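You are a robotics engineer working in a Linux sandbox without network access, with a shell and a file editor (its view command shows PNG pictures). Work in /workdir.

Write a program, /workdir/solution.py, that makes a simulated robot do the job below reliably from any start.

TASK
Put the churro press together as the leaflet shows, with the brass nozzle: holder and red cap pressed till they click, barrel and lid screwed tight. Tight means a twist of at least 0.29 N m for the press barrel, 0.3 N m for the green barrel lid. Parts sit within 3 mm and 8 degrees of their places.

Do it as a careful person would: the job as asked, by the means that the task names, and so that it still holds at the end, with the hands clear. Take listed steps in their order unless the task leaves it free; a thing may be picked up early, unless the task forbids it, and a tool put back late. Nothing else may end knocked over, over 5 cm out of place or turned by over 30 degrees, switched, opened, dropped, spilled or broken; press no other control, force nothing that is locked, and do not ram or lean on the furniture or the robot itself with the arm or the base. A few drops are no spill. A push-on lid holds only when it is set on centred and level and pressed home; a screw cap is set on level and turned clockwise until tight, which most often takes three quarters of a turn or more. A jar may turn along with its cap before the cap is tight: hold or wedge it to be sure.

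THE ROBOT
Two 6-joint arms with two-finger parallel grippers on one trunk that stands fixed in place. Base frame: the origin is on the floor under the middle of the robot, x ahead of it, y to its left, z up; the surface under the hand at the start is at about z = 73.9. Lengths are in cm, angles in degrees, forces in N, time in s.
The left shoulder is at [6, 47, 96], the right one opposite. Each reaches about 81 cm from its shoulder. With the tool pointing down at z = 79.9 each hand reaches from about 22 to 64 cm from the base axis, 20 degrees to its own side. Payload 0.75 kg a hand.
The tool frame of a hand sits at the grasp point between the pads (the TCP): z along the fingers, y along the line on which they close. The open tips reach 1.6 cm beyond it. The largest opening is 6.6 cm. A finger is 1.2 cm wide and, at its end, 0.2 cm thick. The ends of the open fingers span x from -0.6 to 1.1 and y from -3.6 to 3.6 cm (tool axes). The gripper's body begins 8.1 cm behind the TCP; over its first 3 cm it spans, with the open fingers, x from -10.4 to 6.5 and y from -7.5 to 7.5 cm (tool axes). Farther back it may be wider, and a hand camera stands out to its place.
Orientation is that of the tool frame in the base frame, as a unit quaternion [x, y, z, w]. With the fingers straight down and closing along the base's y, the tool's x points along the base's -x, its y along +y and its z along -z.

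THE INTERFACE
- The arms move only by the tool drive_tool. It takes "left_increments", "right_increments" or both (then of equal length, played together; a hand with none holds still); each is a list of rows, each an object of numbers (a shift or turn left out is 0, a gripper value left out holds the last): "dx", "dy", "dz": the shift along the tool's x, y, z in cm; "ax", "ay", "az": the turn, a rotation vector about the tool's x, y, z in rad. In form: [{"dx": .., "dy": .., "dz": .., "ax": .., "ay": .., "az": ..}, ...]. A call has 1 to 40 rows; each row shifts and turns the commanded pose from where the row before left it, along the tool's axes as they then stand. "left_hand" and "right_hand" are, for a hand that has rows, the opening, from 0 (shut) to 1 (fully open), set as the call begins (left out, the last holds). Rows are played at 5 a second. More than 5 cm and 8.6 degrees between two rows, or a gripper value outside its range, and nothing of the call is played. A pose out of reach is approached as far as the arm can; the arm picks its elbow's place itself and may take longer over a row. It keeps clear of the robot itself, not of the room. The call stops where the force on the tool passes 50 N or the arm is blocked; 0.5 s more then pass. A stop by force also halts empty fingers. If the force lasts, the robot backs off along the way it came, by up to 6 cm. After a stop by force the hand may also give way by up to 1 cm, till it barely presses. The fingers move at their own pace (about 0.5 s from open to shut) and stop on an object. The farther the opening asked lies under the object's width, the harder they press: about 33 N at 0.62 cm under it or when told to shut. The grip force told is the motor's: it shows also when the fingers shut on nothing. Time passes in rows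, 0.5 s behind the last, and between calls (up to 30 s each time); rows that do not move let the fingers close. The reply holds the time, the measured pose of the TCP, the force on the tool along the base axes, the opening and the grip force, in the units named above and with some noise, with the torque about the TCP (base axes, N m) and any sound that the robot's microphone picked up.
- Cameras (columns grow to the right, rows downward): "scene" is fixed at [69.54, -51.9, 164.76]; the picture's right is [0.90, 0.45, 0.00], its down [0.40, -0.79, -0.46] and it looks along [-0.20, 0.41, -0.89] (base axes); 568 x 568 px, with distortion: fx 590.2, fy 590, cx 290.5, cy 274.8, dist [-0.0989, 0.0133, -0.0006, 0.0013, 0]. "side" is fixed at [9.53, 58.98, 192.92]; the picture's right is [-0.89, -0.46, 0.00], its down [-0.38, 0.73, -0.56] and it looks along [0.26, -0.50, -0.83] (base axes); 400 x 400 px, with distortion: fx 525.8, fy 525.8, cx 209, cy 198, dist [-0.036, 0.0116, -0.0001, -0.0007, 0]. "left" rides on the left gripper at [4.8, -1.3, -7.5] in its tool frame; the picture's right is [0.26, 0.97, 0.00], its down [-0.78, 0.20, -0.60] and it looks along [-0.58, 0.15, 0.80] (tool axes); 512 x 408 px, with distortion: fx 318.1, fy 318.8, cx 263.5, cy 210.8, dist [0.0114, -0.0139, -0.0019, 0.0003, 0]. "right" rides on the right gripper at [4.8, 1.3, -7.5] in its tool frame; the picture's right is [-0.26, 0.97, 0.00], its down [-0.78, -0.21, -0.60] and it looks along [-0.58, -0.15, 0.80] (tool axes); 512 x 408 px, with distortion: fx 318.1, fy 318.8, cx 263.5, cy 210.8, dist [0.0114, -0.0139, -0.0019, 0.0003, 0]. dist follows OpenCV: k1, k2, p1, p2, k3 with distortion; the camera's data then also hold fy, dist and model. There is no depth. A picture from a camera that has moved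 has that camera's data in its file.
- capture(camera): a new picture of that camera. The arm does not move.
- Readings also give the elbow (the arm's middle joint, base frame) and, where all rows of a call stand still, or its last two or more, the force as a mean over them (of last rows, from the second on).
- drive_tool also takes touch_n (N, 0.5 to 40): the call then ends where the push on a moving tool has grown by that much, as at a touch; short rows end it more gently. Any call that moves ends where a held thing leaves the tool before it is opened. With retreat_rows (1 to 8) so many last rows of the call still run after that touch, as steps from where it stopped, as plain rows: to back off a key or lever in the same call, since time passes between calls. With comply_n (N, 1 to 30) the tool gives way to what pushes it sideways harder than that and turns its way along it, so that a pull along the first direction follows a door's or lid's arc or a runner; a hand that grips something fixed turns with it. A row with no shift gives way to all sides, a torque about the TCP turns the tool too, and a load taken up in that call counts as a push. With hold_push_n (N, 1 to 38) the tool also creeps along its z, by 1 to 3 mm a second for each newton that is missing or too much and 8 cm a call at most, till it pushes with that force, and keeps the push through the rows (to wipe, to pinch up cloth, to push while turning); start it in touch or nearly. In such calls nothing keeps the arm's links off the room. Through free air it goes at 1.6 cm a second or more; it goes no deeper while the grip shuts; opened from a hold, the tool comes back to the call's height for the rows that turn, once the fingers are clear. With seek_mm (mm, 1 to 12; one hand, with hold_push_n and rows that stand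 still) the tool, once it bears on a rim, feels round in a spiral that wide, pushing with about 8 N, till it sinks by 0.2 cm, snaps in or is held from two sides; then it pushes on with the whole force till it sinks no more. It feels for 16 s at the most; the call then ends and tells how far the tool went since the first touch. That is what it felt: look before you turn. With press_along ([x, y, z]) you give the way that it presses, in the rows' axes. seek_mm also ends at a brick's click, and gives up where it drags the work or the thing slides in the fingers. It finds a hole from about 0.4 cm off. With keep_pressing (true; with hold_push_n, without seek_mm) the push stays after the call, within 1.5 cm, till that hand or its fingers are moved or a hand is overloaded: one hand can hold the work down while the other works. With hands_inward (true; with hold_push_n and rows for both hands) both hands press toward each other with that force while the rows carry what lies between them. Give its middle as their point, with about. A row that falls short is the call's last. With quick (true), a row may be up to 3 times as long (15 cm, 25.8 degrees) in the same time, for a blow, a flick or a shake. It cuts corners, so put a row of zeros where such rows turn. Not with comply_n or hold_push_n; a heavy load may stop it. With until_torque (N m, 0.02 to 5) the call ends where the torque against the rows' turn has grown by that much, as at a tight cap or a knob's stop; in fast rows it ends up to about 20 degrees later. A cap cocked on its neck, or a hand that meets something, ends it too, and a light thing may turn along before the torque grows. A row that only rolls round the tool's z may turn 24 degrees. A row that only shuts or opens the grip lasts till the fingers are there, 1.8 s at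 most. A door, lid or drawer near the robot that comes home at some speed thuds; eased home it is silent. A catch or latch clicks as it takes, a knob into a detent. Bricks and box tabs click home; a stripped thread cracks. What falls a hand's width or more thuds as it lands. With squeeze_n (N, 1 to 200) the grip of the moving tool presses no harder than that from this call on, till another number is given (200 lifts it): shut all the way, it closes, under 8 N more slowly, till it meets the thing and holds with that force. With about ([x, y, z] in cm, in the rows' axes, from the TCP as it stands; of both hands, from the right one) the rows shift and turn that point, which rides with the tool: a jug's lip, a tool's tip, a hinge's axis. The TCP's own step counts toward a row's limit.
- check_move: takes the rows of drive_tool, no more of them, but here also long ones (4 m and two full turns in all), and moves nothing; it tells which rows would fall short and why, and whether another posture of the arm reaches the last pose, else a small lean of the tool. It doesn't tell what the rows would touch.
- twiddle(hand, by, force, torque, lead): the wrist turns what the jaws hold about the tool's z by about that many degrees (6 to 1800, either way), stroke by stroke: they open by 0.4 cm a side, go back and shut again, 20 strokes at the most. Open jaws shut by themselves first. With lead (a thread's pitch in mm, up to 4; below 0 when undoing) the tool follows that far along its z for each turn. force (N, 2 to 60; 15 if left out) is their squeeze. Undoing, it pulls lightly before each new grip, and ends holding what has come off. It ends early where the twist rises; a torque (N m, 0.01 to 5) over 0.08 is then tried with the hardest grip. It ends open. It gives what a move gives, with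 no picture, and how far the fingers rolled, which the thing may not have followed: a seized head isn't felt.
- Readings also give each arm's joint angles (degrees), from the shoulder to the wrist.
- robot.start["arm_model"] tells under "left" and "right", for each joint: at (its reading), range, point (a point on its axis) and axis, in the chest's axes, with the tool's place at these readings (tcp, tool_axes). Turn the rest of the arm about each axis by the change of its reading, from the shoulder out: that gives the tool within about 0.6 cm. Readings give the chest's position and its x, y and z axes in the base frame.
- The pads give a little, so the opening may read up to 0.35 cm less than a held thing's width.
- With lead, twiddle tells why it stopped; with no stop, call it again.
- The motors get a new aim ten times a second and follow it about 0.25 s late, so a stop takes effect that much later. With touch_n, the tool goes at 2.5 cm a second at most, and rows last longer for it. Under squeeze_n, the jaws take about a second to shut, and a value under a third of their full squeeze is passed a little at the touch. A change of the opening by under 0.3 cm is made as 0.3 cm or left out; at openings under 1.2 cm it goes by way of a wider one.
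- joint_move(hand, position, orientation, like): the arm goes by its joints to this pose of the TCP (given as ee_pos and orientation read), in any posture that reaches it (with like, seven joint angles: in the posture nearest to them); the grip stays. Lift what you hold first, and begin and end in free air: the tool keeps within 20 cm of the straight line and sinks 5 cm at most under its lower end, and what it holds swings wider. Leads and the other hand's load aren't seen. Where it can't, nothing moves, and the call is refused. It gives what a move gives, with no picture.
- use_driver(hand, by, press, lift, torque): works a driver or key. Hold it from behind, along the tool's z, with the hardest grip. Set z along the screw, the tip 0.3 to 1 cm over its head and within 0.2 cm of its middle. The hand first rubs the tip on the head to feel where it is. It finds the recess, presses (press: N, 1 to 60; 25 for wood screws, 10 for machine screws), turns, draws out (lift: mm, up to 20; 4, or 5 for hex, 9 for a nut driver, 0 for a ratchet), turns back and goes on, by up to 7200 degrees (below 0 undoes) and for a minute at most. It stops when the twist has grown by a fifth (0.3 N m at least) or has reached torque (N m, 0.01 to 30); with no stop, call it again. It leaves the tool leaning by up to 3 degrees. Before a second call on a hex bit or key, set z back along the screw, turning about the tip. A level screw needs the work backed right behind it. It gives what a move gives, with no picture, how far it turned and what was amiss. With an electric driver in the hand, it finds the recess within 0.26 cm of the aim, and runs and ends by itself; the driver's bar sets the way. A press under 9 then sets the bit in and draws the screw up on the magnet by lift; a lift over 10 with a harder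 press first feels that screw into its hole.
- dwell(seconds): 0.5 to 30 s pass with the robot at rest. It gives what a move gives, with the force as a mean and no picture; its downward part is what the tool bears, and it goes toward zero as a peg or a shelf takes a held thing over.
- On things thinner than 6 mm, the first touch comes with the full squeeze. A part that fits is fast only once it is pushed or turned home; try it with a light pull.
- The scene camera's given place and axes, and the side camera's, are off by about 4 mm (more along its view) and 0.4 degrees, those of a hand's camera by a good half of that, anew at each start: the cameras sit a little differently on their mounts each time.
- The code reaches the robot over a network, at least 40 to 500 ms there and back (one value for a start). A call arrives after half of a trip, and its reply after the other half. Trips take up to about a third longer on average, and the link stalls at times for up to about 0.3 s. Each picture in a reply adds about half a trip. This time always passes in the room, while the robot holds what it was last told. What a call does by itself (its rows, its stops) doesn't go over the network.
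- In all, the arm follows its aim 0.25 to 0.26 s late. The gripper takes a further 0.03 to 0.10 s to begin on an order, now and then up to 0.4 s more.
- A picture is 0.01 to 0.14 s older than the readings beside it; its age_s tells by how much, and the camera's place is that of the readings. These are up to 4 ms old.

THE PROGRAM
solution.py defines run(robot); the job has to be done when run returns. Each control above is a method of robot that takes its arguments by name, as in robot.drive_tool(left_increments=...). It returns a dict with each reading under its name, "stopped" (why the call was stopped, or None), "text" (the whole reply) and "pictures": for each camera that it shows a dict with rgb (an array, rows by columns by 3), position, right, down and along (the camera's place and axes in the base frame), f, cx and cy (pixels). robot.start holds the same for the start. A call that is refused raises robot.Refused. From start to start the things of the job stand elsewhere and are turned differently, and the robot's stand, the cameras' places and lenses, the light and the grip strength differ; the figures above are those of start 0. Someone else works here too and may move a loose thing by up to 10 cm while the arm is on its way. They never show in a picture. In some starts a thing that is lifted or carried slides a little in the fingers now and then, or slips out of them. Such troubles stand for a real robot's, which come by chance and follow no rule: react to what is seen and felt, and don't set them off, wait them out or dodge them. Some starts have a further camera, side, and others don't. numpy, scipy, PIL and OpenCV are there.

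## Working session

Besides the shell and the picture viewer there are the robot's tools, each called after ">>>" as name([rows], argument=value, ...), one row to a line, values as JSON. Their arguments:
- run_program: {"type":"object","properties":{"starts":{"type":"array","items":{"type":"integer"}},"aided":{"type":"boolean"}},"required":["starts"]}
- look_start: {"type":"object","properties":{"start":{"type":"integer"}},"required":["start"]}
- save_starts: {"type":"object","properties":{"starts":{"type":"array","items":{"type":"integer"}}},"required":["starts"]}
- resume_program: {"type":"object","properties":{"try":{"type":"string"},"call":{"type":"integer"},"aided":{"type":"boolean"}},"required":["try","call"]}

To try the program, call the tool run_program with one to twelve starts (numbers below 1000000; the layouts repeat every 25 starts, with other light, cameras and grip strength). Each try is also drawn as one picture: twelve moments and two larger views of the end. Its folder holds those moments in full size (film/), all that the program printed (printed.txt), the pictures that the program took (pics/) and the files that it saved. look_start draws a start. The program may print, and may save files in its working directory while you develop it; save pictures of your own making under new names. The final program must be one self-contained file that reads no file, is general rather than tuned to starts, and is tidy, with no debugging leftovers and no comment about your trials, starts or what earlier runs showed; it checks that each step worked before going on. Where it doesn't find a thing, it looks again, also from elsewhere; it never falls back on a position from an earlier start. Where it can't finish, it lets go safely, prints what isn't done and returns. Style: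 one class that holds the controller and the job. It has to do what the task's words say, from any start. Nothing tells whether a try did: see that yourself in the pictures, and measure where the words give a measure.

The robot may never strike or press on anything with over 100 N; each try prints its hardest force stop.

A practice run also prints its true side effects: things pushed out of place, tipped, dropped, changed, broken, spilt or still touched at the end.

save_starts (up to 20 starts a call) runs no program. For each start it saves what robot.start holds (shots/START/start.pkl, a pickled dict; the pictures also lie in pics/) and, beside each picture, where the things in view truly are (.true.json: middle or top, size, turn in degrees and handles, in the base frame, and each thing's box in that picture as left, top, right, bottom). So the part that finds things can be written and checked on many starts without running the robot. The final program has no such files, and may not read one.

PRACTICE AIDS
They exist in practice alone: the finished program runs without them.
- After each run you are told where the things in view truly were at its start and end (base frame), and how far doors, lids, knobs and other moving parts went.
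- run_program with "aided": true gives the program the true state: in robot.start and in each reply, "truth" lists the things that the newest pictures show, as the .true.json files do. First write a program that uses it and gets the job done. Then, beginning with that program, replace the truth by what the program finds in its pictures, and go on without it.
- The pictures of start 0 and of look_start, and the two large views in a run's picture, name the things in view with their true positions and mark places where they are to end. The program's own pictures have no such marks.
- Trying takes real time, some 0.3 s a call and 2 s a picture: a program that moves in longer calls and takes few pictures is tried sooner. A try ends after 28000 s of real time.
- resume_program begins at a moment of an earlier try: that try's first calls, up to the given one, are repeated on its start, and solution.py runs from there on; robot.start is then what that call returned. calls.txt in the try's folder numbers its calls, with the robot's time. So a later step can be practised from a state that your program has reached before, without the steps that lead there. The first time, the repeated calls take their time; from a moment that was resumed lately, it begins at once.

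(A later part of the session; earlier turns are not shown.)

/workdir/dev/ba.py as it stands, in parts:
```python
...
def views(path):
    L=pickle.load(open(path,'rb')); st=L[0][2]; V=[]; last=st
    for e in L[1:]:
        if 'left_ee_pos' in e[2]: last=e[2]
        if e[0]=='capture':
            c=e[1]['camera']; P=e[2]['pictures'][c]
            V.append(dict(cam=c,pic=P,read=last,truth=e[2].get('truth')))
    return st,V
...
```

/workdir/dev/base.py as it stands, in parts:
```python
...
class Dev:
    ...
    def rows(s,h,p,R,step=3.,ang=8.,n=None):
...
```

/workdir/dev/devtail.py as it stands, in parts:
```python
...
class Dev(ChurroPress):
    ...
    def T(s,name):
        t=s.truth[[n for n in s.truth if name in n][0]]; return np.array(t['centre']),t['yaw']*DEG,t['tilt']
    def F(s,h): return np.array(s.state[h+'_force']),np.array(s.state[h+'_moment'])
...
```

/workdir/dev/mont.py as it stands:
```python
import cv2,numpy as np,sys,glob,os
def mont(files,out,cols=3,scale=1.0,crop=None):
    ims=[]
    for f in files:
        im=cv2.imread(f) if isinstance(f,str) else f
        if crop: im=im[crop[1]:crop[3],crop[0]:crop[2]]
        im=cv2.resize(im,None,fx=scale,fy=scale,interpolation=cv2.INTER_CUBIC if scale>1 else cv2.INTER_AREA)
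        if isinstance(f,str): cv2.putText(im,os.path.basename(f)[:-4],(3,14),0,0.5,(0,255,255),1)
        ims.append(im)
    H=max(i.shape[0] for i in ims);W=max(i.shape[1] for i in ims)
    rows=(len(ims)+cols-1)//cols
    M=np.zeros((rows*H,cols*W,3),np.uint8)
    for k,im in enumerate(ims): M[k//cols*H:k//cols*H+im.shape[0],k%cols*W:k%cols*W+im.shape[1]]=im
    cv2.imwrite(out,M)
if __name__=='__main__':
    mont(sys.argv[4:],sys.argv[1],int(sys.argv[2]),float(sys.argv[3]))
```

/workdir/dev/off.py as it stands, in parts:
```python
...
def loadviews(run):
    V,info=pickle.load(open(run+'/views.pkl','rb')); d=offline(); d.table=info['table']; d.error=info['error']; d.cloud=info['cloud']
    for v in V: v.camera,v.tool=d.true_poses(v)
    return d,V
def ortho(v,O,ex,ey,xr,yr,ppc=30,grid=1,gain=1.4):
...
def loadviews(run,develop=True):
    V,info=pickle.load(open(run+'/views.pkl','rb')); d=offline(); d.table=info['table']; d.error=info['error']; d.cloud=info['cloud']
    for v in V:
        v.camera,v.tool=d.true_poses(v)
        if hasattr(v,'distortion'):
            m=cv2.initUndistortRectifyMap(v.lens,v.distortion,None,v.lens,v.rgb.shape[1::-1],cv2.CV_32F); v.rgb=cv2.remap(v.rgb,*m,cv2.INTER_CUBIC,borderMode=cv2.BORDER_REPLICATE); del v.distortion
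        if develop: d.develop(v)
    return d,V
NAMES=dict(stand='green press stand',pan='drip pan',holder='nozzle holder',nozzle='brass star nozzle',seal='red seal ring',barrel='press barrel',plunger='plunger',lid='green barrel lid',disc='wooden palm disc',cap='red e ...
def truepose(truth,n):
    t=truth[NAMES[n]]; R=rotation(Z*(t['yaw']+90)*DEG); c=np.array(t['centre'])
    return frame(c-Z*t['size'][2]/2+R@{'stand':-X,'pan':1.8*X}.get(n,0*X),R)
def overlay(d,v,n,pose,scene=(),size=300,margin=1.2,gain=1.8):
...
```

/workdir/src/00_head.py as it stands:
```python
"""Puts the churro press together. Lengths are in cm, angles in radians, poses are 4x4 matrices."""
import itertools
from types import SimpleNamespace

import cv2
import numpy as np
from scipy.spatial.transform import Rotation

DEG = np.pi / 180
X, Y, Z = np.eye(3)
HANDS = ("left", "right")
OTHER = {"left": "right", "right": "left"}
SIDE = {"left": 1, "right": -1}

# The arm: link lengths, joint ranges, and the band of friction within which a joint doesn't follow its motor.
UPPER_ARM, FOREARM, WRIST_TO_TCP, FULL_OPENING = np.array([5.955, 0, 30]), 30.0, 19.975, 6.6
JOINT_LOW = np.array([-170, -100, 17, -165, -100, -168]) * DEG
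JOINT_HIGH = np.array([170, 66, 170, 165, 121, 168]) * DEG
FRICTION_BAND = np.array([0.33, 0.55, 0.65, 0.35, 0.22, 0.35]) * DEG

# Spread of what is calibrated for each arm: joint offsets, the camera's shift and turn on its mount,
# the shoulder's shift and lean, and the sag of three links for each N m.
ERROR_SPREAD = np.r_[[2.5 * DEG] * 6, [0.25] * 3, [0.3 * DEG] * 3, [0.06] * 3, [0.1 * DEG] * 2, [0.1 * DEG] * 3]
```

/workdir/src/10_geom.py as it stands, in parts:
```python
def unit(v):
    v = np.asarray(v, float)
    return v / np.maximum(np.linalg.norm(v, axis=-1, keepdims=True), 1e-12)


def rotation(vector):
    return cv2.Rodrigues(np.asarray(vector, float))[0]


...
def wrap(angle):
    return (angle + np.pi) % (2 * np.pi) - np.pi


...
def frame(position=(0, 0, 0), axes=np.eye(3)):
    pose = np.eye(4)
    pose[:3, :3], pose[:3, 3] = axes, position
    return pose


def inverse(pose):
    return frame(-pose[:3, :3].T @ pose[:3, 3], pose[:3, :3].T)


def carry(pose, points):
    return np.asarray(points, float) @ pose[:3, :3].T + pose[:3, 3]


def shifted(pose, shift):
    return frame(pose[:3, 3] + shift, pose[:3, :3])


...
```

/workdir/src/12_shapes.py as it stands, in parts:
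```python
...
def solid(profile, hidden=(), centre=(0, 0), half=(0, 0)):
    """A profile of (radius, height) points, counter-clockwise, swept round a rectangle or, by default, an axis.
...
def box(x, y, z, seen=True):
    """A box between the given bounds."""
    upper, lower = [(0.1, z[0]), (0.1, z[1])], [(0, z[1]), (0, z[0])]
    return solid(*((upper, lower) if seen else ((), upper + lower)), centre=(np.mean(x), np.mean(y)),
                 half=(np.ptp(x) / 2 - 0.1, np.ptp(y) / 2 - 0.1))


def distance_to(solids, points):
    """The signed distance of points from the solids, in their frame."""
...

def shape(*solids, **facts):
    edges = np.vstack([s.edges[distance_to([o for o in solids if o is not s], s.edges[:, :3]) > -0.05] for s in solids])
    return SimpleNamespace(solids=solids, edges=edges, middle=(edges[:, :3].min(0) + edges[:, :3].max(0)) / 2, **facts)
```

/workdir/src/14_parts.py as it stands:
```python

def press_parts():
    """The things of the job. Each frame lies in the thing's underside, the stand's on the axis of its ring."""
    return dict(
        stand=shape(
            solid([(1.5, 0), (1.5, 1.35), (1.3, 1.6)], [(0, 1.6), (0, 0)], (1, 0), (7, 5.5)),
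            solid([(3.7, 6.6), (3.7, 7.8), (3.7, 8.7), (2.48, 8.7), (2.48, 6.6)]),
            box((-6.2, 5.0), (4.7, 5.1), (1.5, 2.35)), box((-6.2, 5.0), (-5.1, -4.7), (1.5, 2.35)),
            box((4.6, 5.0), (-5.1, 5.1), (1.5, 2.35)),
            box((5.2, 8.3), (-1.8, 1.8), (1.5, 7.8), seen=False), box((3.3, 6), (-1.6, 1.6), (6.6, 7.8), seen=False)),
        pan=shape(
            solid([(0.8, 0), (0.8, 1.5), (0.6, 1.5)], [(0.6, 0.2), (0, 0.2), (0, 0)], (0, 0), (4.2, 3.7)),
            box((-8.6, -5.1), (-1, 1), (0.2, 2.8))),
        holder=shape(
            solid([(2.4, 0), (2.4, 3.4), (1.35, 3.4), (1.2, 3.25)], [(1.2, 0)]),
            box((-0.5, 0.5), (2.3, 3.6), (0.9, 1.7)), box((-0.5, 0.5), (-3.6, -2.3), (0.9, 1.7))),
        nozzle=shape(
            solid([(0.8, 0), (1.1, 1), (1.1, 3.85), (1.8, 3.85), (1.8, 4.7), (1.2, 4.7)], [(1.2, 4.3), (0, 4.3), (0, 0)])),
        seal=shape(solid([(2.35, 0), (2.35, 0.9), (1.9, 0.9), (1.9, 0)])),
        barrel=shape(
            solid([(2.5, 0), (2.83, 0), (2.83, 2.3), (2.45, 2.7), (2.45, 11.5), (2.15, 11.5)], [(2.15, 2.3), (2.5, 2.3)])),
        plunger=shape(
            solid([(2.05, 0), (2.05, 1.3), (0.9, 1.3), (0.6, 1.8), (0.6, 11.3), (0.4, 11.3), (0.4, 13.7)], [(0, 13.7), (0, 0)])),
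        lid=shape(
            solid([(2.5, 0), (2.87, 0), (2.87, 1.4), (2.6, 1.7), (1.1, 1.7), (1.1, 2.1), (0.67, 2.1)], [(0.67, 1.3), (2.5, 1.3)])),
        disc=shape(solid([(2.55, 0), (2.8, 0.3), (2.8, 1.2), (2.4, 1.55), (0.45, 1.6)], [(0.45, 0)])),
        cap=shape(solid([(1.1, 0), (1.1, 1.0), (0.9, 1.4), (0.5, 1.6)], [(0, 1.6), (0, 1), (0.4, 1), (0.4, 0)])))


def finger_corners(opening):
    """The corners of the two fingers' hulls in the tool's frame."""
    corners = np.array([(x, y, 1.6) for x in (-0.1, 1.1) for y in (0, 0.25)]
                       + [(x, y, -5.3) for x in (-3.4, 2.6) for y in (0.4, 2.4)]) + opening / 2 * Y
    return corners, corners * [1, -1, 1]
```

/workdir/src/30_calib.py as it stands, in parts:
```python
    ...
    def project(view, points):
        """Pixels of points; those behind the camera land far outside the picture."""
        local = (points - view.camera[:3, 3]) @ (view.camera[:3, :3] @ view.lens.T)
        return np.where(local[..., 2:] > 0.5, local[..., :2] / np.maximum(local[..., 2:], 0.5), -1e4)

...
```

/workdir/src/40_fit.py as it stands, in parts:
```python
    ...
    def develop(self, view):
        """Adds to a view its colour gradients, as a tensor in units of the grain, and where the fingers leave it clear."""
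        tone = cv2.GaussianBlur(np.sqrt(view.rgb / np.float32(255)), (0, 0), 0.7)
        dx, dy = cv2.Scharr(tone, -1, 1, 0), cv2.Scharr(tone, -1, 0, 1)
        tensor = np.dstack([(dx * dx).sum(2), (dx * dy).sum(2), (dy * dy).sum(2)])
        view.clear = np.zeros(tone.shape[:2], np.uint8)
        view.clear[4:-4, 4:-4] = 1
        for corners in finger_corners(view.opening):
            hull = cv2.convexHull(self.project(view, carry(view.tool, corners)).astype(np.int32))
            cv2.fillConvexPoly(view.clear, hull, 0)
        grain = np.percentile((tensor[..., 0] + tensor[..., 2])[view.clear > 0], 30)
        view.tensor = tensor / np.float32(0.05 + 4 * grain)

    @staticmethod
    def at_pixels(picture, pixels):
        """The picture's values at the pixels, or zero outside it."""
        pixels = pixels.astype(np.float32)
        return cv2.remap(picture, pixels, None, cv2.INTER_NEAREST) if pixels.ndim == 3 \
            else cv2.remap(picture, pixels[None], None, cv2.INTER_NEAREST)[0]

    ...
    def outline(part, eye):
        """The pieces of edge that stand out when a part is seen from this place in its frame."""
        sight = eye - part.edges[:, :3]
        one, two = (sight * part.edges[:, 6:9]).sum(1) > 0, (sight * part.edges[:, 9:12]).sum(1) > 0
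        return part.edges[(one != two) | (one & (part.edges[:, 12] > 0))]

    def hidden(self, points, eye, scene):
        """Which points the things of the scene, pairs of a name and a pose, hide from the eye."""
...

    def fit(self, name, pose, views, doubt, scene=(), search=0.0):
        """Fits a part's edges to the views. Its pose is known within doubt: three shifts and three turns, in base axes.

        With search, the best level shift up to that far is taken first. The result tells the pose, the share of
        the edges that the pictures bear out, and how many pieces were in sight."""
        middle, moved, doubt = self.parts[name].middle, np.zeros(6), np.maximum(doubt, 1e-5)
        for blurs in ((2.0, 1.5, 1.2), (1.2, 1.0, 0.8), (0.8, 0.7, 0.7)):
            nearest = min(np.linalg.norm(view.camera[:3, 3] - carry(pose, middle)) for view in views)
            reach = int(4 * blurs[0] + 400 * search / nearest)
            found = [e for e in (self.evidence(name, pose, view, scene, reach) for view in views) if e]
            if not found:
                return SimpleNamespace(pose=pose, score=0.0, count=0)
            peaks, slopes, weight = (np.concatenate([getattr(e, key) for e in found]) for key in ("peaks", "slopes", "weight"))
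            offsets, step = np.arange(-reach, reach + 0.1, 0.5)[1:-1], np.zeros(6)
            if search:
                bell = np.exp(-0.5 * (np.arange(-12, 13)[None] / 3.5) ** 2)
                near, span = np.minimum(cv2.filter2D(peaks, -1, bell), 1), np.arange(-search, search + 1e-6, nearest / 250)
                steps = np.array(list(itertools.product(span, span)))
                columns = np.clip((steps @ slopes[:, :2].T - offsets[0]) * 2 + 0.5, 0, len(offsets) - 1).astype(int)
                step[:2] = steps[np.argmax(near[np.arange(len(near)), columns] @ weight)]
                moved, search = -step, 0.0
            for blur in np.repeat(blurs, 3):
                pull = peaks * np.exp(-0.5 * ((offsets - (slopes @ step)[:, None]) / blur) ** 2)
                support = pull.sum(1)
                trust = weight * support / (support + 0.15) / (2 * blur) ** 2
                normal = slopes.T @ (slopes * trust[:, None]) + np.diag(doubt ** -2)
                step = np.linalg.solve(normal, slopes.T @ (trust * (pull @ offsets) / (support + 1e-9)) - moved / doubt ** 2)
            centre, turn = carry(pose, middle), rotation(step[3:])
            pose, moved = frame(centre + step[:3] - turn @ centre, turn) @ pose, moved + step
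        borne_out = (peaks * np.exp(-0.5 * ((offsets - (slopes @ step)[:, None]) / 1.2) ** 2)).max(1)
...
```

View /workdir/pics/m1.png

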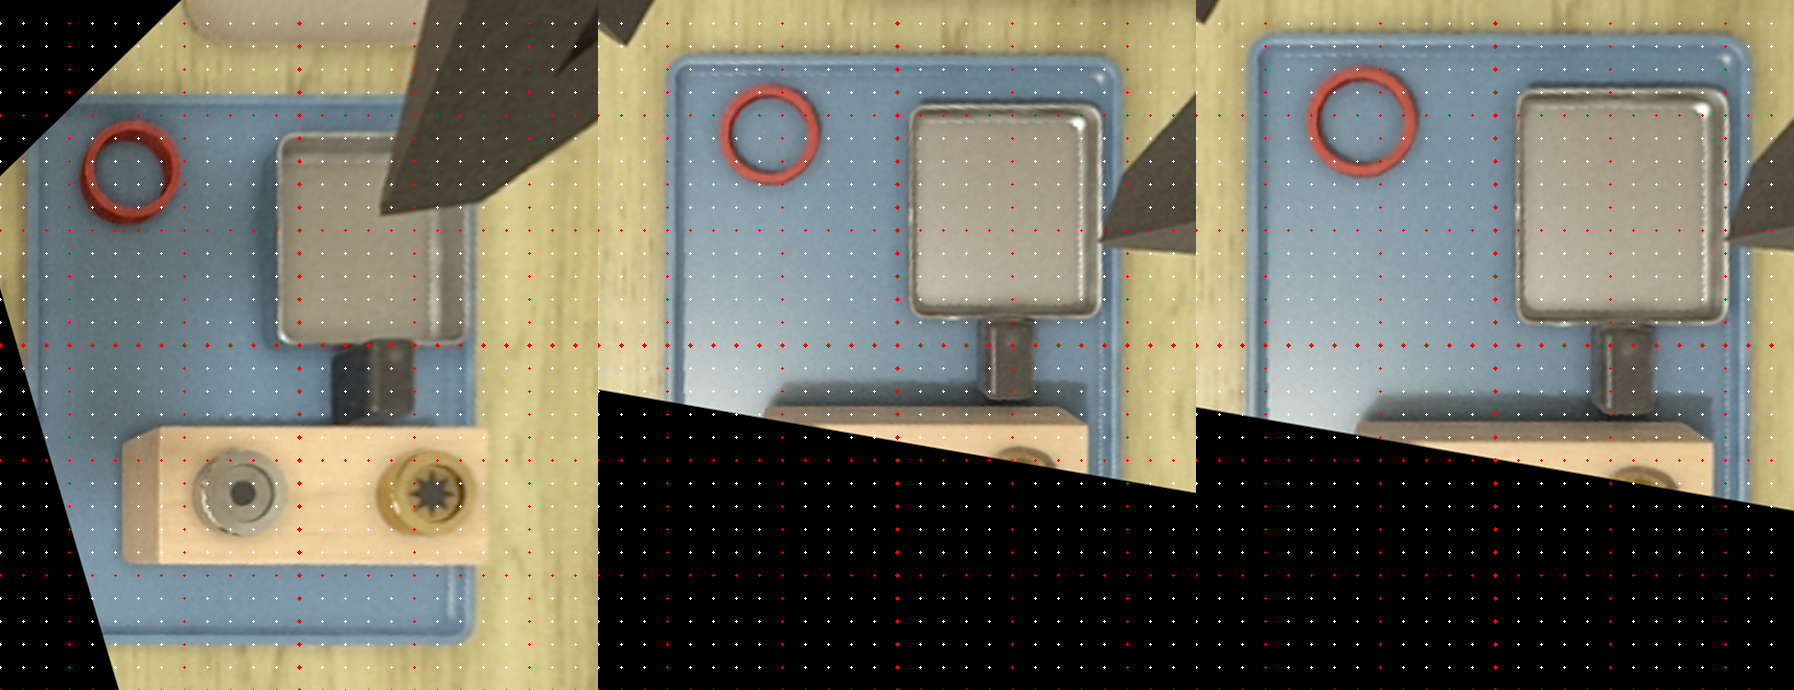

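```bash
cd /workdir; python3 - <<'EOF'
s=open('src/12_shapes.py').read()
s=s[:s.index('def shape(')]+'''def shape(*solids, colour=None, turns=1, lying=None):
    """A thing made of solids. Its colour is log(R/G), log(B/G); turns tells how many headings of it look different
    in a search; lying is the tilt, in degrees, at which it lies on its side."""
    edges = np.vstack([s.edges[distance_to([o for o in solids if o is not s], s.edges[:, :3]) > -0.05] for s in solids])
    inside = edges[:, :3] - 0.2 * unit(edges[:, 6:9] + edges[:, 9:12])
    middle = (edges[:, :3].min(0) + edges[:, :3].max(0)) / 2
    return SimpleNamespace(solids=solids, edges=edges, spots=few(inside, 24), middle=middle, colour=colour, turns=turns,
                           lying=lying, height=2 * middle[2], size=np.linalg.norm(edges[:, :3] - middle, axis=1).max())


def few(rows, count):
    """At most so many of the rows, picked evenly."""
    return rows if len(rows) <= count else rows[(np.arange(count) * 0.618034 % 1 * len(rows)).astype(int)]


def grid(*spans):
    return np.stack(np.meshgrid(*spans, indexing="ij"), -1).reshape(-1, len(spans))
'''
open('src/12_shapes.py','w').write(s)
s=open('src/14_parts.py').read()
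s='''

def press_parts():
    """The things on the table. Each frame lies in the thing's underside, the stand's on the axis of its ring."""
    red, green, blue, steel = (0.95, -0.4), (-0.3, -0.3), (-0.22, 0.12), (0.07, -0.17)
    nozzle = solid([(0.8, 0), (1.1, 1), (1.1, 3.85), (1.8, 3.85), (1.8, 4.7), (1.2, 4.7)], [(1.2, 4.3), (0, 4.3), (0, 0)])

    def tray(length):
        return solid([(1, 0), (1, 1.2)], [(0.5, 1.2), (0.5, TRAY_FLOOR), (0, TRAY_FLOOR), (0, 0)], half=(10, length / 2 - 1))

    return dict(
        stand=shape(
            solid([(1.5, 0), (1.5, 1.35), (1.3, 1.6)], [(0, 1.6), (0, 0)], (1, 0), (7, 5.5)),
            solid([(3.7, 6.6), (3.7, 7.8), (3.7, 8.7), (2.48, 8.7), (2.48, 6.6)]),
            box((-6.2, 5.0), (4.7, 5.1), (1.5, 2.35)), box((-6.2, 5.0), (-5.1, -4.7), (1.5, 2.35)),
            box((4.6, 5.0), (-5.1, 5.1), (1.5, 2.35)),
            box((5.2, 8.3), (-1.8, 1.8), (1.5, 7.8), seen=False), box((3.3, 6), (-1.6, 1.6), (6.6, 7.8), seen=False),
            colour=green, turns=48),
        left_tray=shape(tray(27), box((-6, 8), (-9.5, -3.5), (0.5, 4.6)), colour=blue, turns=72),
        right_tray=shape(tray(29), colour=blue, turns=72),
        pan=shape(
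            solid([(0.8, 0), (0.8, 1.5), (0.6, 1.5)], [(0.6, 0.2), (0, 0.2), (0, 0)], (0, 0), (4.2, 3.7)),
            box((-8.6, -5.1), (-1, 1), (0.2, 2.8)), colour=steel, turns=40),
        barrel=shape(
            solid([(2.5, 0), (2.83, 0), (2.83, 2.3), (2.45, 2.7), (2.45, 11.5), (2.15, 11.5)], [(2.15, 2.3), (2.5, 2.3)]),
            colour=steel, lying=92.5),
        lid=shape(
            solid([(2.5, 0), (2.87, 0), (2.87, 1.4), (2.6, 1.7), (1.1, 1.7), (1.1, 2.1), (0.67, 2.1)], [(0.67, 1.3), (2.5, 1.3)]),
            colour=green),
        disc=shape(solid([(2.55, 0), (2.8, 0.3), (2.8, 1.2), (2.4, 1.55), (0.45, 1.6)], [(0.45, 0)]), colour=(0.3, -0.25)),
        seal=shape(solid([(2.35, 0), (2.35, 0.9), (1.9, 0.9), (1.9, 0)]), colour=red),
        cap=shape(solid([(1.1, 0), (1.1, 1.0), (0.9, 1.4), (0.5, 1.6)], [(0, 1.6), (0, 1), (0.4, 1), (0.4, 0)]),
                  colour=red, lying=90),
        holder=shape(
            solid([(2.4, 0), (2.4, 3.4), (1.35, 3.4), (1.2, 3.25)], [(1.2, 0)]),
            box((-0.5, 0.5), (2.3, 3.6), (0.9, 1.7)), box((-0.5, 0.5), (-3.6, -2.3), (0.9, 1.7)),
            colour=steel, turns=24, lying=90),
        plunger=shape(
            solid([(2.05, 0), (2.05, 1.3), (0.9, 1.3), (0.6, 1.8), (0.6, 11.3), (0.4, 11.3), (0.4, 13.7)], [(0, 13.7), (0, 0)]),
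            colour=steel, lying=97.6),
        nozzle=shape(nozzle, colour=(0.3, -0.75), lying=76),
        steel_nozzle=shape(nozzle, colour=steel))


'''+s[s.index('def finger_corners'):]
open('src/14_parts.py','w').write(s)
s=open('src/00_head.py').read()
s+='''
TRAY_FLOOR = 0.6
'''
open('src/00_head.py','w').write(s)
s=open('src/40_fit.py').read()
s=s.replace('''        view.tensor = tensor / np.float32(0.05 + 4 * grain)
''','''        view.tensor = tensor = tensor / np.float32(0.05 + 4 * grain)
        cos, sin = tensor[..., 0] - tensor[..., 2], 2 * tensor[..., 1]
        power, angle = np.hypot(cos, sin), np.arctan2(sin, cos) / 2
        pixels, across = np.indices(power.shape)[::-1].transpose(1, 2, 0), np.dstack([np.cos(angle), np.sin(angle)])
        beside = [cv2.remap(power, (pixels + way * across).astype(np.float32), None, cv2.INTER_LINEAR) for way in (1, -1)]
        thin = (power >= np.maximum(*beside)) * view.clear * power / (power + 2)
        waves = [cv2.GaussianBlur(thin * wave(n * angle), (0, 0), 1.8) * 4.5 for n in (2, 4) for wave in (np.cos, np.sin)]
        view.waves = np.dstack(waves) / np.maximum(cv2.GaussianBlur(thin, (0, 0), 1.8) * 4.5, 1)[..., None]
        logs = np.log(cv2.blur(view.rgb, (3, 3)) + np.float32(8))
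        view.chroma = logs[..., ::2] - logs[..., 1:2]
''')
s=s.replace('''"""Adds to a view its colour gradients, as a tensor in units of the grain, and where the fingers leave it clear."""''',
'''"""Adds to a view where the fingers leave it clear, its colour gradients as a tensor in units of its grain,
        its edges as blurred waves of their direction, and its chroma."""''')
s=s.replace('''    def fit(self, name, pose, views, doubt, scene=(), search=0.0):''','''    def fit(self, name, pose, views, doubt, scene=()):''')
s=s.replace('''        With search, the best level shift up to that far is taken first. The result tells the pose, the share of
        the edges that the pictures bear out, and how many pieces were in sight."""''','''        The result tells the pose, the share of the edges that the pictures bear out, and how many were in sight."""''')
s=s.replace('''            nearest = min(np.linalg.norm(view.camera[:3, 3] - carry(pose, middle)) for view in views)
            reach = int(4 * blurs[0] + 400 * search / nearest)
''','''            reach = int(4 * blurs[0]) + 1
''')
a=s.index('            if search:');b=s.index('            for blur in np.repeat')
s=s[:a]+s[b:]
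s+='''
    def match(self, name, pose, shifts, views, scene=None, pieces=90):
        """How well a part's edges, and how well its colour, agree with the views at each of these shifts from the pose."""
        part, sums = self.parts[name], np.zeros((4, len(shifts)))
        for view in views:
            eye, basis = view.camera[:3, 3], (view.camera[:3, :3] @ view.lens.T).astype(np.float32)
            spots = carry(pose, part.spots)
            if not self.at_pixels(view.clear, self.project(view, spots + few(shifts, 5)[:, None])).any():
                continue
            edges = few(self.outline(part, carry(inverse(pose), eye)), pieces)
            if scene is not None:
                edges = edges[~self.hidden(carry(pose, edges[:, :3]), eye, [(name, pose), *scene])]
            points, tangents = carry(pose, edges[:, :3]), edges[:, 3:6] @ pose[:3, :3].T
            along = self.project(view, points + 0.01 * tangents) - self.project(view, points)
            angle = np.arctan2(along[:, 0], -along[:, 1])
            local = (np.vstack([spots, points]) - eye).astype(np.float32) @ basis + (shifts.astype(np.float32) @ basis)[:, None]
            pixels = local[..., :2] / np.maximum(local[..., 2:], 0.5)
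            clear, count = self.at_pixels(view.clear, pixels), len(spots)
            off = self.at_pixels(view.chroma, pixels[:, :count]) - np.float32(part.colour)
            sums[2] += (clear[:, :count] / (1 + (off[..., 0] / 0.25) ** 4 + (off[..., 1] / 0.35) ** 4)).sum(1)
            sums[3] += clear[:, :count].sum(1)
            if len(points):
                waves = np.stack([wave(n * angle) for n in (2, 4) for wave in (np.cos, np.sin)], 1).astype(np.float32)
                sums[0] += self.at_pixels(view.waves, pixels[:, count:]).reshape(len(shifts), -1) @ waves.ravel() / 2
                sums[1] += clear[:, count:].sum(1)
        return sums[0] / (sums[1] + 0.5 * pieces), sums[2] / (sums[3] + 6)
'''
open('src/40_fit.py','w').write(s)
EOF
cat > src/45_find.py <<'EOF'

    # ------------------------------------------------------------------ finding things

    def resting(self, name, tilt):
        """A part's poses at each heading when it rests, so tilted, with its middle over the origin."""
        part, poses = self.parts[name], []
        count = part.turns if tilt in (0, 180) else 32
        for yaw in np.arange(count) * 2 * np.pi / count:
            axes = rotation(Z * yaw) @ rotation(Y * tilt * DEG)
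            poses.append(frame(-(axes @ part.middle) * [1, 1, 0] - Z * (part.edges[:, :3] @ axes[2]).min(), axes))
        return poses

    def home_in(self, name, pose, views, span, doubt, scene=(), turns=(0,), axes=np.eye(3)):
        """Searches within a span along each of the axes, and at these turns about the vertical, then fits the part."""
        centre = carry(pose, self.parts[name].middle)
        pitch = min(np.linalg.norm(view.camera[:3, 3] - centre) for view in views) / 170
        shifts = grid(*[np.linspace(-s, s, 2 * min(round(s / pitch), 45) + 1) for s in span]) @ axes.T
        best = []
        for turn in turns:
            turned = frame(centre - rotation(Z * turn) @ centre, rotation(Z * turn)) @ pose
            edges, colour = self.match(name, turned, shifts, views, scene, pieces=150)
            merit = edges * (0.3 + colour)
            best.append((merit.max(), shifted(turned, shifts[merit.argmax()])))
        found = self.fit(name, max(best, key=lambda pair: pair[0])[1], views, doubt, scene)
        found.edges, found.colour = (value[0] for value in self.match(name, found.pose, np.zeros((1, 3)), views, scene))
        found.merit = found.edges * (0.3 + found.colour)
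        return found

    def crowds(self, name, pose):
        """Whether the part would lie deep in another thing there."""
        spots = carry(pose, self.parts[name].spots)
        return any(np.mean(distance_to(self.parts[other].solids, carry(inverse(place), spots)) < 0.15) > 0.3
                   for other, place in self.things.items() if other != name and "tray" not in other + name)

    def search(self, name, views, tilt, low, high):
        """The best fit of a part, resting at this tilt, anywhere between two corners of the table."""
        part, hits = self.parts[name], []
        pitch, height = (1.0, 0.0) if part.size > 10 else (0.5, 0.75 * TRAY_FLOOR)
        tile = grid(*[np.arange(-7.5, 8) * pitch] * 2, [0])
        poses = self.resting(name, tilt)
        for corner in grid(*[np.arange(a + 8 * pitch, b + 8 * pitch, 16 * pitch) for a, b in zip(low, high)], [self.table + height]):
            near = [view for view in views if np.linalg.norm(view.camera[:3, 3] - corner) < 52]
            if max(self.match(name, shifted(pose, corner), tile[::3], near, pieces=1)[1].max() for pose in few(np.array(poses), 3)) < 0.2:
                continue
            for pose in poses:
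                edges, colour = self.match(name, shifted(pose, corner), tile, near)
                merit = edges * (0.3 + colour)
                hits.append((merit.max(), shifted(pose, corner + tile[merit.argmax()])))
        hits.sort(key=lambda hit: -hit[0])
        tried, fits = [], []
        turns = np.linspace(-np.pi, np.pi, 5) / len(poses) if len(poses) > 1 else (0,)
        doubt = [0.3, 0.3, 0.3, 0.03 if tilt else 0.005, 0.03 if tilt else 0.005, 0.05 * (len(poses) > 1)]
        for merit, pose in hits:
            if len(fits) == 6 or merit < 0.5 * (fits[0].first if fits else 0):
                break
            if any(np.linalg.norm((pose - other)[:3, 3]) < 2 and np.abs(pose - other)[:3, :3].max() < 0.5 for other in tried):
                continue
            tried.append(pose)
            if not self.crowds(name, pose):
                fits.append(self.home_in(name, pose, views, (pitch, pitch, height), doubt, turns=turns))
                fits[-1].first = merit
        self.debug = sorted([round(f.merit, 2) for f in fits])[::-1]
        return max(fits, key=lambda found: found.merit, default=None)
EOF
sed -i "s/decoy='plain/steel_nozzle='plain/" dev/off.py
cat > /tmp/a.py <<'EOF'
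exec(open('/workdir/dev/off.py').read())
import time
for s in map(int,sys.argv[1:]):
    d,V=loadviews(f'runs/012_start{s}'); T=V[-1].truth; print('start',s)
    for n in d.parts:
        t0=time.time(); F=[]
        for tilt in ((0,92.5) if n=='barrel' else (0,)):
            f=d.search(n,V,tilt,(32,-52),(70,56)); F.append((f,d.debug))
        f=max([f for f,_ in F if f],key=lambda f:f.merit); d.things[n]=f.pose; t=T[NAMES[n]]
        c=carry(f.pose,d.parts[n].middle)-t['centre']; yaw=wrap(np.arctan2(f.pose[1,0],f.pose[0,0])-(t['yaw']+90)*DEG)/DEG if d.parts[n].turns>1 else 0
        print(' ',n,c,round(yaw),'e%.2f c%.2f s%.2f'%(f.edges,f.colour,f.score),[list(map(float,x[1][:3])) for x in F],'%.1fs'%(time.time()-t0))
EOF
python3 /tmp/a.py 1 3
```

```text
start 1
  stand [ 0.66 -0.14 -0.03] 0 e0.54 c0.80 s0.53 [[0.6, 0.39, 0.32]] 11.4s
  left_tray [ 0.65 -0.07 -0.16] 0 e0.62 c0.44 s0.64 [[0.46, 0.41, 0.36]] 19.5s
  right_tray [ 0.59 -0.11 -0.15] 0 e0.72 c0.69 s0.69 [[0.72, 0.7, 0.52]] 19.1s
  pan [ 0.79 -0.14 -0.08] 0 e0.56 c0.88 s0.62 [[0.66, 0.47, 0.42]] 33.2s
  barrel [ 0.67 -0.14  0.09] 0 e0.57 c0.77 s0.62 [[0.61], [0.29, 0.25, 0.24]] 30.4s
  lid [ 0.55 -0.18  0.13] 0 e0.59 c0.92 s0.61 [[0.72]] 0.7s
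  disc [ 0.6  -0.11  0.05] 0 e0.63 c0.92 s0.63 [[0.77]] 1.1s
  seal [ 0.73 -0.09 -0.11] 0 e0.52 c0.52 s0.69 [[0.43]] 0.3s
  cap [ 0.56 -0.15 -0.  ] 0 e0.54 c0.72 s0.59 [[0.55]] 0.3s
  holder [ 0.56 -0.14 -0.05] 0 e0.54 c0.88 s0.61 [[0.63, 0.61, 0.58]] 18.6s
  plunger [ 0.58 -0.15  0.18] 0 e0.43 c0.79 s0.51 [[0.47]] 1.2s
  nozzle [ 0.74 -0.33 -0.09] 0 e0.38 c0.56 s0.41 [[0.33, 0.23]] 1.0s
  steel_nozzle [ 0.76 -0.06 -0.07] 0 e0.39 c0.84 s0.45 [[0.45]] 1.0s
start 3
  stand [-0.06  0.29 -0.09] -1 e0.58 c0.77 s0.54 [[0.63, 0.42, 0.31]] 11.5s
  left_tray [-0.42  0.22 -0.15] 0 e0.67 c0.50 s0.64 [[0.54, 0.4, 0.3]] 21.6s
  right_tray [-0.05  0.16 -0.23] 0 e0.61 c0.74 s0.61 [[0.63, 0.6, 0.52]] 21.3s
  pan [-0.2   0.13 -0.2 ] 1 e0.59 c0.83 s0.56 [[0.67, 0.5, 0.39]] 33.2s
  barrel [-0.18  0.23 -0.04] 0 e0.46 c0.81 s0.52 [[0.17, 0.17, 0.12], [0.51, 0.34, 0.25]] 29.3s
  lid [-0.12  0.17  0.02] 0 e0.57 c0.83 s0.59 [[0.65]] 0.5s
  disc [-0.1   0.17 -0.05] 0 e0.62 c0.84 s0.64 [[0.71]] 1.0s
  seal [-0.25  0.23 -0.  ] 0 e0.72 c0.68 s0.71 [[0.7]] 0.3s
  cap [-0.13  0.11  0.  ] 0 e0.43 c0.60 s0.60 [[0.38]] 0.2s
  holder [-0.15  0.18 -0.11] 0 e0.52 c0.85 s0.58 [[0.6, 0.6, 0.55]] 18.0s
  plunger [-0.19  0.16  0.08] 0 e0.44 c0.84 s0.55 [[0.5, 0.19]] 1.2s
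  nozzle [-0.27  0.23 -0.03] 0 e0.33 c0.47 s0.42 [[0.25]] 0.6s
  steel_nozzle [-0.3   0.13 -0.04] 0 e0.40 c0.95 s0.46 [[0.5]] 0.9s
```

```bash
cd /workdir; python3 - <<'EOF'
s=open('src/45_find.py').read()
a=s.index('    def search(')
s=s[:a]+'''    def search(self, name, views, tilt, low, high):
        """The best fit of a part, resting at this tilt, anywhere between two corners of the table."""
        part, poses, tiles, hits, fits = self.parts[name], self.resting(name, tilt), [], [], []
        pitch, height = (1.0, 0.0) if part.size > 10 else (0.5, 0.75 * TRAY_FLOOR)
        tile = grid(*[np.arange(-7.5, 8) * pitch] * 2, [0])
        rough = poses[:1] if part.size < 5 and tilt in (0, 180) else poses
        for centre in grid(*[np.arange(a, b, 16 * pitch) + 8 * pitch for a, b in zip(low, high)], [self.table + height]):
            near = self.best_views(views, centre + tile, 5)
            tint = max(self.match(name, shifted(pose, centre), tile[::3], near, pieces=1)[1].max() for pose in rough[::9])
            tiles.append((tint, centre, near))
        for tint, centre, near in tiles:
            for pose in rough if tint > 0.6 * max(tile[0] for tile in tiles) else ():
                edges, colour = self.match(name, shifted(pose, centre), tile, near, pieces=60)
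                merit = edges * (0.3 + colour)
                hits.append((merit.max(), shifted(pose, centre + tile[merit.argmax()])))
        hits = [hit for hit in sorted(hits, key=lambda hit: -hit[0])[:60] if not self.crowds(name, hit[1])]
        turns = np.linspace(-np.pi, np.pi, 2 * len(poses) // len(rough) + 1) / len(rough) if len(poses) > 1 else (0,)
        doubt = [0.3, 0.3, 0.3, *[0.03 if tilt else 0.005] * 2, 0.05 * (len(poses) > 1)]
        least = 0.5 * hits[0][0] if hits else 0
        while hits and len(fits) < 6 and hits[0][0] >= least:
            pose = hits[0][1]
            near = self.best_views(views, carry(pose, part.spots), 8)
            fits.append(self.home_in(name, pose, near, (pitch, pitch, height), doubt, turns=turns))
            hits = [hit for hit in hits if np.linalg.norm(carry(hit[1], part.spots) - carry(pose, part.spots), axis=1).max() > 3]
        self.debug = sorted([round(f.merit, 2) for f in fits])[::-1]
        return max(fits, key=lambda found: found.merit, default=None)

    def best_views(self, views, points, count):
        """The views that show most of these points, and from nearest."""
        worth = [self.at_pixels(view.clear, self.project(view, points)).mean()
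                 / np.linalg.norm(view.camera[:3, 3] - points.mean(0)) for view in views]
        return [views[i] for i in np.argsort(worth)[::-1][:count] if worth[i] > 0]
'''
s=s.replace("pitch = min(np.linalg.norm(view.camera[:3, 3] - centre) for view in views) / 170","pitch = min((np.linalg.norm(view.camera[:3, 3] - centre) for view in views), default=40) / 150")
open('src/45_find.py','w').write(s)
EOF
cat > dev/findtest.py <<'EOF'
exec(open('/workdir/dev/off.py').read())
import time
for s in sys.argv[1:]:
    d,V=loadviews(s if '/' in s else f'runs/012_start{s}'); V=V[:18]; T=V[-1].truth; t0=time.time(); out=[]
    for n in d.parts:
        F=[]; y=d.things['stand'][1,3] if n!='stand' else 0
        lo,hi=((36,-14),(62,26)) if n=='stand' else ((35,y+4),(67,y+44)) if n in('left_tray','pan','seal','nozzle','steel_nozzle') else ((35,y-44),(67,y-4))
        for tilt in ((0,92.5) if n=='barrel' else (0,)):
            f=d.search(n,V,tilt,lo,hi); F.append((f,d.debug))
        f=max([f for f,_ in F if f],key=lambda f:f.merit); d.things[n]=f.pose; t=T[NAMES[n]]
        c=carry(f.pose,d.parts[n].middle)-t['centre']; yaw=wrap(np.arctan2(f.pose[1,0],f.pose[0,0])-(t['yaw']+90)*DEG)/DEG if d.parts[n].turns>1 else 0
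        if n in('holder','right_tray'): yaw=(yaw+90)%180-90
        if n=='stand': off=c
        bad=np.linalg.norm(c-off)>.5 or abs(yaw)>3
        out.append('%s %.2f'%(n[:6],f.merit)+(' BAD %s %d'%(c-off,yaw) if bad else ''))
    print(s,'%.0fs'%(time.time()-t0),'|'.join(out),flush=True)
EOF
(python3 dev/findtest.py 1 3 7 8 10 > /tmp/o1 2>&1 &) ; cat > /tmp/b.py <<'EOF'
exec(open('/workdir/dev/off.py').read())
d,V=loadviews('runs/010_start0'); S=[v for v in V if v.tag=='stand']
def st(p):
    return shape(solid([(p['cr'], 0), (p['cr'], p['pt']-.25), (p['cr']-.2, p['pt'])], [(0, p['pt']), (0, 0)], (p['px'], 0), (8.5-p['cr'], 7-p['cr'])),
            solid([(p['ro'], p['rb']), (p['ro'], p['rm']), (p['ro'], 8.7), (p['ri'], 8.7), (p['ri'], p['rb'])]),
            box((p['x0'], p['x2']), (p['yi'], p['yo']), (p['pt'], p['rt'])), box((p['x0'], p['x2']), (-p['yo'], -p['yi']), (p['pt'], p['rt'])),
            box((p['x1'], p['x2']), (-p['yo'], p['yo']), (p['pt'], p['rt'])),
            box((5.2, 8.3), (-1.8, 1.8), (1.5, 7.8), seen=False), box((3.3, 6), (-1.6, 1.6), (6.6, 7.8), seen=False),colour=(-.3,-.3))
p=dict(cr=1.5,pt=1.6,px=1,ro=3.7,ri=2.48,rb=6.6,rm=7.8,x0=-6.2,x1=4.6,x2=5,yi=4.7,yo=5.1,rt=2.35)
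P=shifted(truepose(S[0].truth,'stand'),[-.35,-.05,0])
def ev(p):
    d.parts['stand']=st(p); return d.fit('stand',P,S,[.3,.3,.2,.01,.01,.03])
best=ev(p);P=best.pose
for span in(.4,.1):
  for k in p:
    c=[(ev({**p,k:p[k]+e}).score,p[k]+e) for e in np.linspace(-span,span,9 if span>.2 else 5)]; p[k]=round(max(c)[1],2)
  f=ev(p);P=f.pose; print({k:float(v) for k,v in p.items()},f.score,P[:3,3],d.table)
mont([overlay(d,v,'stand',P,size=600,margin=1.02,gain=2.2) for v in S],'pics/m1.png',3)
EOF
python3 /tmp/b.py; python3 dev/findtest.py 11 13 14 15 22; cat /tmp/o1
```

```text
{'cr': 1.7, 'pt': 1.6, 'px': 1.0, 'ro': 3.7, 'ri': 2.48, 'rb': 6.6, 'rm': 7.6, 'x0': -5.8, 'x1': 4.6, 'x2': 4.6, 'yi': 4.6, 'yo': 5.3, 'rt': 2.35} 0.6061201935093854 [35.9  -7.37 73.95] 73.93999999999942
{'cr': 1.8, 'pt': 1.65, 'px': 1.05, 'ro': 3.75, 'ri': 2.48, 'rb': 6.65, 'rm': 7.5, 'x0': -5.8, 'x1': 4.65, 'x2': 4.6, 'yi': 4.6, 'yo': 5.3, 'rt': 2.35} 0.6244127171808334 [35.87 -7.36 73.92] 73.93999999999942
11 29s stand 0.59|left_t 0.53|right_ 0.68|pan 0.70|barrel 0.60|lid 0.68|disc 0.80|seal 0.76|cap 0.48|holder 0.61|plunge 0.47|nozzle 0.50|steel_ 0.49
13 27s stand 0.66|left_t 0.56|right_ 0.66|pan 0.67|barrel 0.53|lid 0.66|disc 0.71|seal 0.78|cap 0.26|holder 0.61|plunge 0.45|nozzle 0.38|steel_ 0.50
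14 29s stand 0.62|left_t 0.52|right_ 0.73|pan 0.79|barrel 0.51|lid 0.56|disc 0.54|seal 0.58|cap 0.36|holder 0.51|plunge 0.51|nozzle 0.25|steel_ 0.50
15 30s stand 0.61|left_t 0.52|right_ 0.65|pan 0.75|barrel 0.58|lid 0.61|disc 0.68|seal 0.75|cap 0.43|holder 0.62|plunge 0.53|nozzle 0.31|steel_ 0.42
22 30s stand 0.59|left_t 0.48|right_ 0.82|pan 0.74|barrel 0.58|lid 0.68|disc 0.66|seal 0.46|cap 0.37|holder 0.64|plunge 0.43|nozzle 0.32|steel_ 0.43
1 27s stand 0.58|left_t 0.47|right_ 0.74|pan 0.67|barrel 0.60|lid 0.72|disc 0.79|seal 0.43|cap 0.55|holder 0.64|plunge 0.47|nozzle 0.35|steel_ 0.45
3 26s stand 0.60|left_t 0.54|right_ 0.68|pan 0.70|barrel 0.54|lid 0.66|disc 0.71|seal 0.67|cap 0.38|holder 0.61|plunge 0.51|nozzle 0.27|steel_ 0.50
7 31s stand 0.59|left_t 0.53|right_ 0.68|pan 0.64|barrel 0.63|lid 0.70|disc 0.78|seal 0.48|cap 0.39|holder 0.62|plunge 0.48|nozzle 0.45|steel_ 0.48
8 25s stand 0.66|left_t 0.53|right_ 0.73|pan 0.66|barrel 0.52|lid 0.66|disc 0.76|seal 0.74|cap 0.43|holder 0.56|plunge 0.45|nozzle 0.26|steel_ 0.48
10 28s stand 0.63|left_t 0.55|right_ 0.69|pan 0.77|barrel 0.53|lid 0.59|disc 0.72|seal 0.59|cap 0.34|holder 0.58|plunge 0.50|nozzle 0.33|steel_ 0.41
```

View /workdir/pics/m1.png

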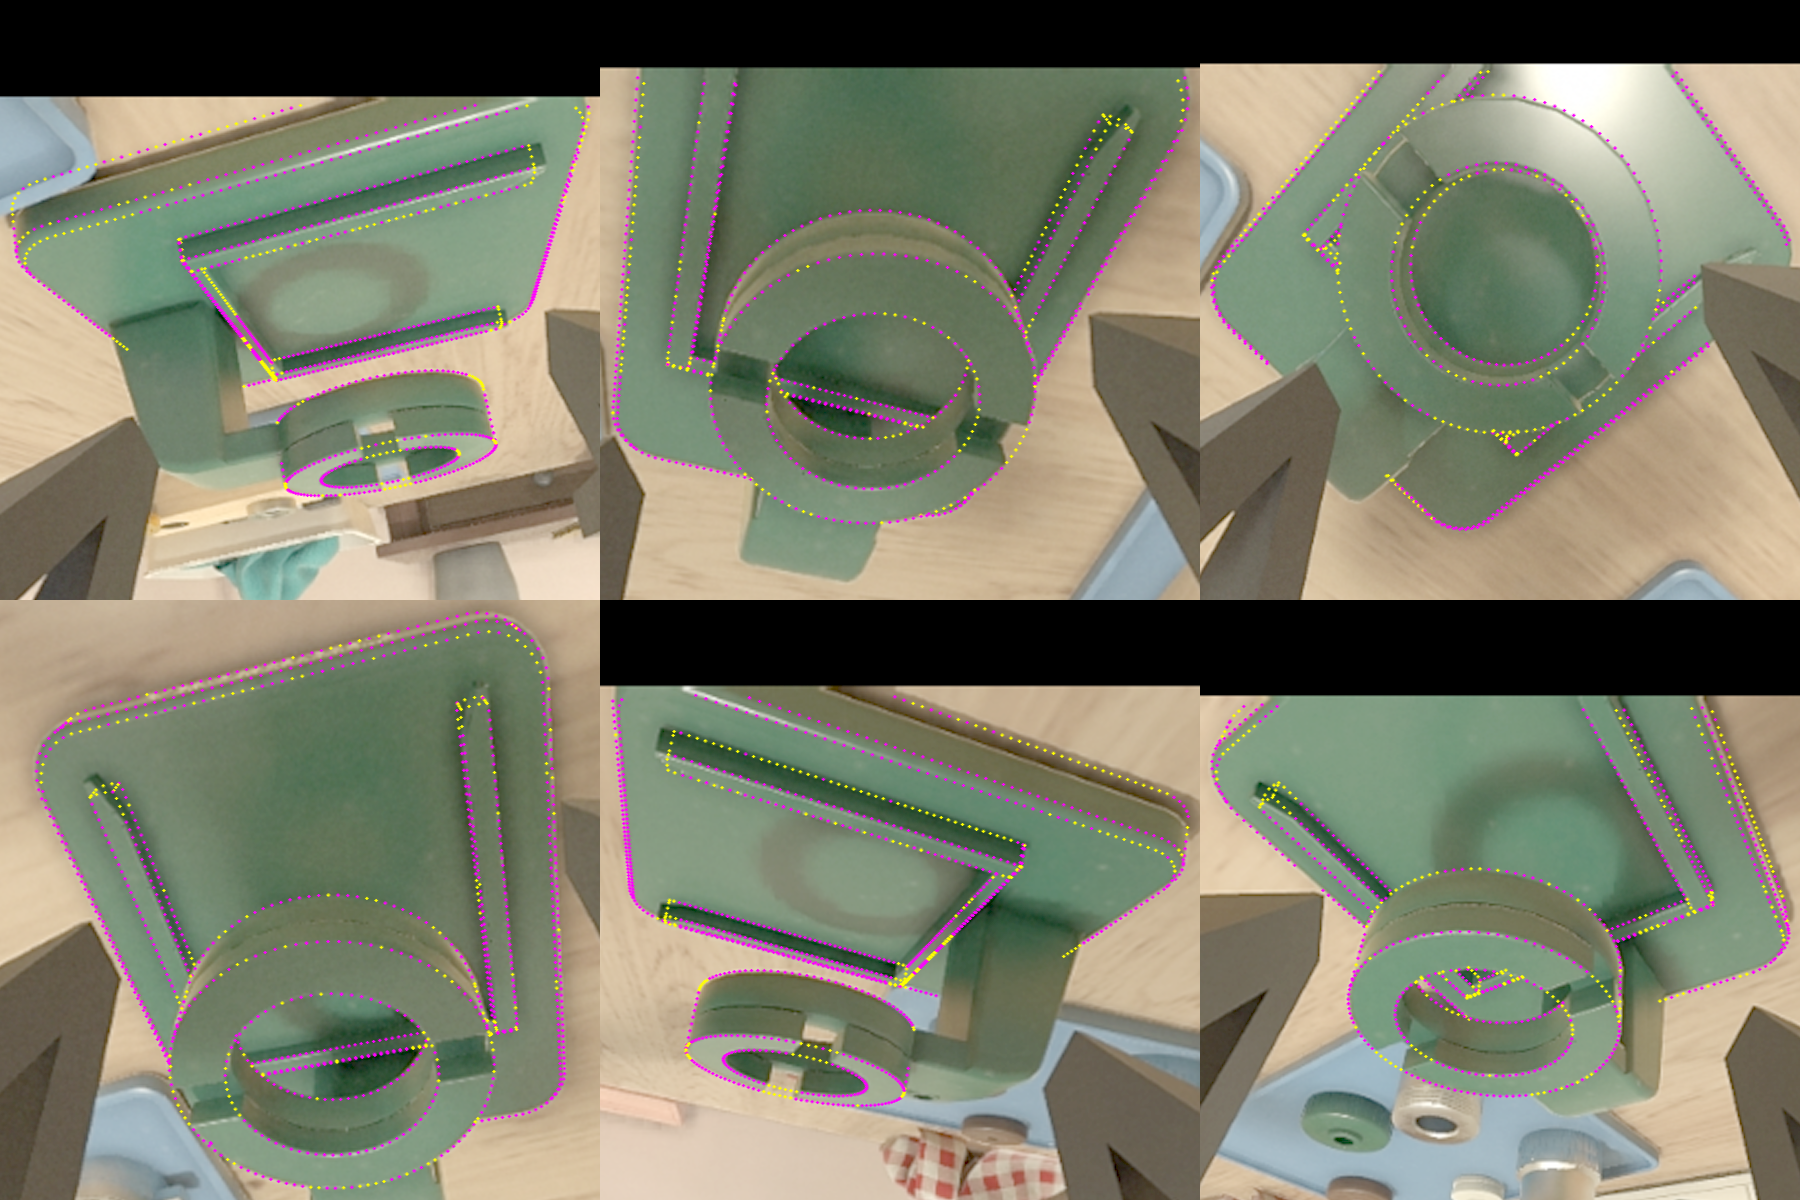

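```bash
cd /workdir; cat > /tmp/b.py <<'EOF'
exec(open('/workdir/dev/off.py').read())
d,V=loadviews('runs/010_start0'); S=[v for v in V if v.tag=='stand']
P=shifted(truepose(S[0].truth,'stand'),[-.35,-.05,0]); P=d.fit('stand',P,S,[.3,.3,.2,.01,.01,.03]).pose
o=lambda v,z,xr,yr: ortho(v,carry(P,[0,0,z]),P[:3,0],P[:3,1],xr,yr,70,1,2.4)
ims=[o(S[0],2.35,(2,7),(-6,-1)),o(S[4],2.35,(2,7),(1,6)),o(S[1],2.35,(2,7),(-6,-1)),o(S[3],2.35,(2,7),(1,6)),o(S[3],2.35,(-8,-3),(2,7)),
 o(S[0],1.6,(2,7),(1,6)),o(S[4],1.6,(2,7),(-6,-1)),o(S[3],1.6,(2,7),(-2.5,2.5)),o(S[2],8.7,(-2.5,2.5),(0,5)),ortho(S[4],carry(P,[0,7,0]),P[:3,0],Z,(-2,3),(-1,4),70,1,2.4)]
mont(ims,'pics/m1.png',5)
Pn=[v for v in V if v.tag=='pan']; f=d.home_in('pan',truepose(Pn[0].truth,'pan'),Pn,(.6,.6,0),[.3,.3,.2,.01,.01,.03]); print(f.pose[:3,3],f.score)
mont([overlay(d,v,'pan',f.pose,size=500,margin=1.05,gain=2) for v in Pn],'pics/m2.png',3)
EOF
python3 /tmp/b.py; python3 -c "
import cv2,numpy as np
a=cv2.imread('/workdir/pics/m1.png');b=cv2.imread('/workdir/pics/m2.png');b=np.pad(b,((0,0),(0,a.shape[1]-b.shape[1]),(0,0)));cv2.imwrite('/workdir/pics/m1.png',np.vstack([a,b]))"
```

```text
[52.67 27.6  74.6 ] 0.6382047438495262
```

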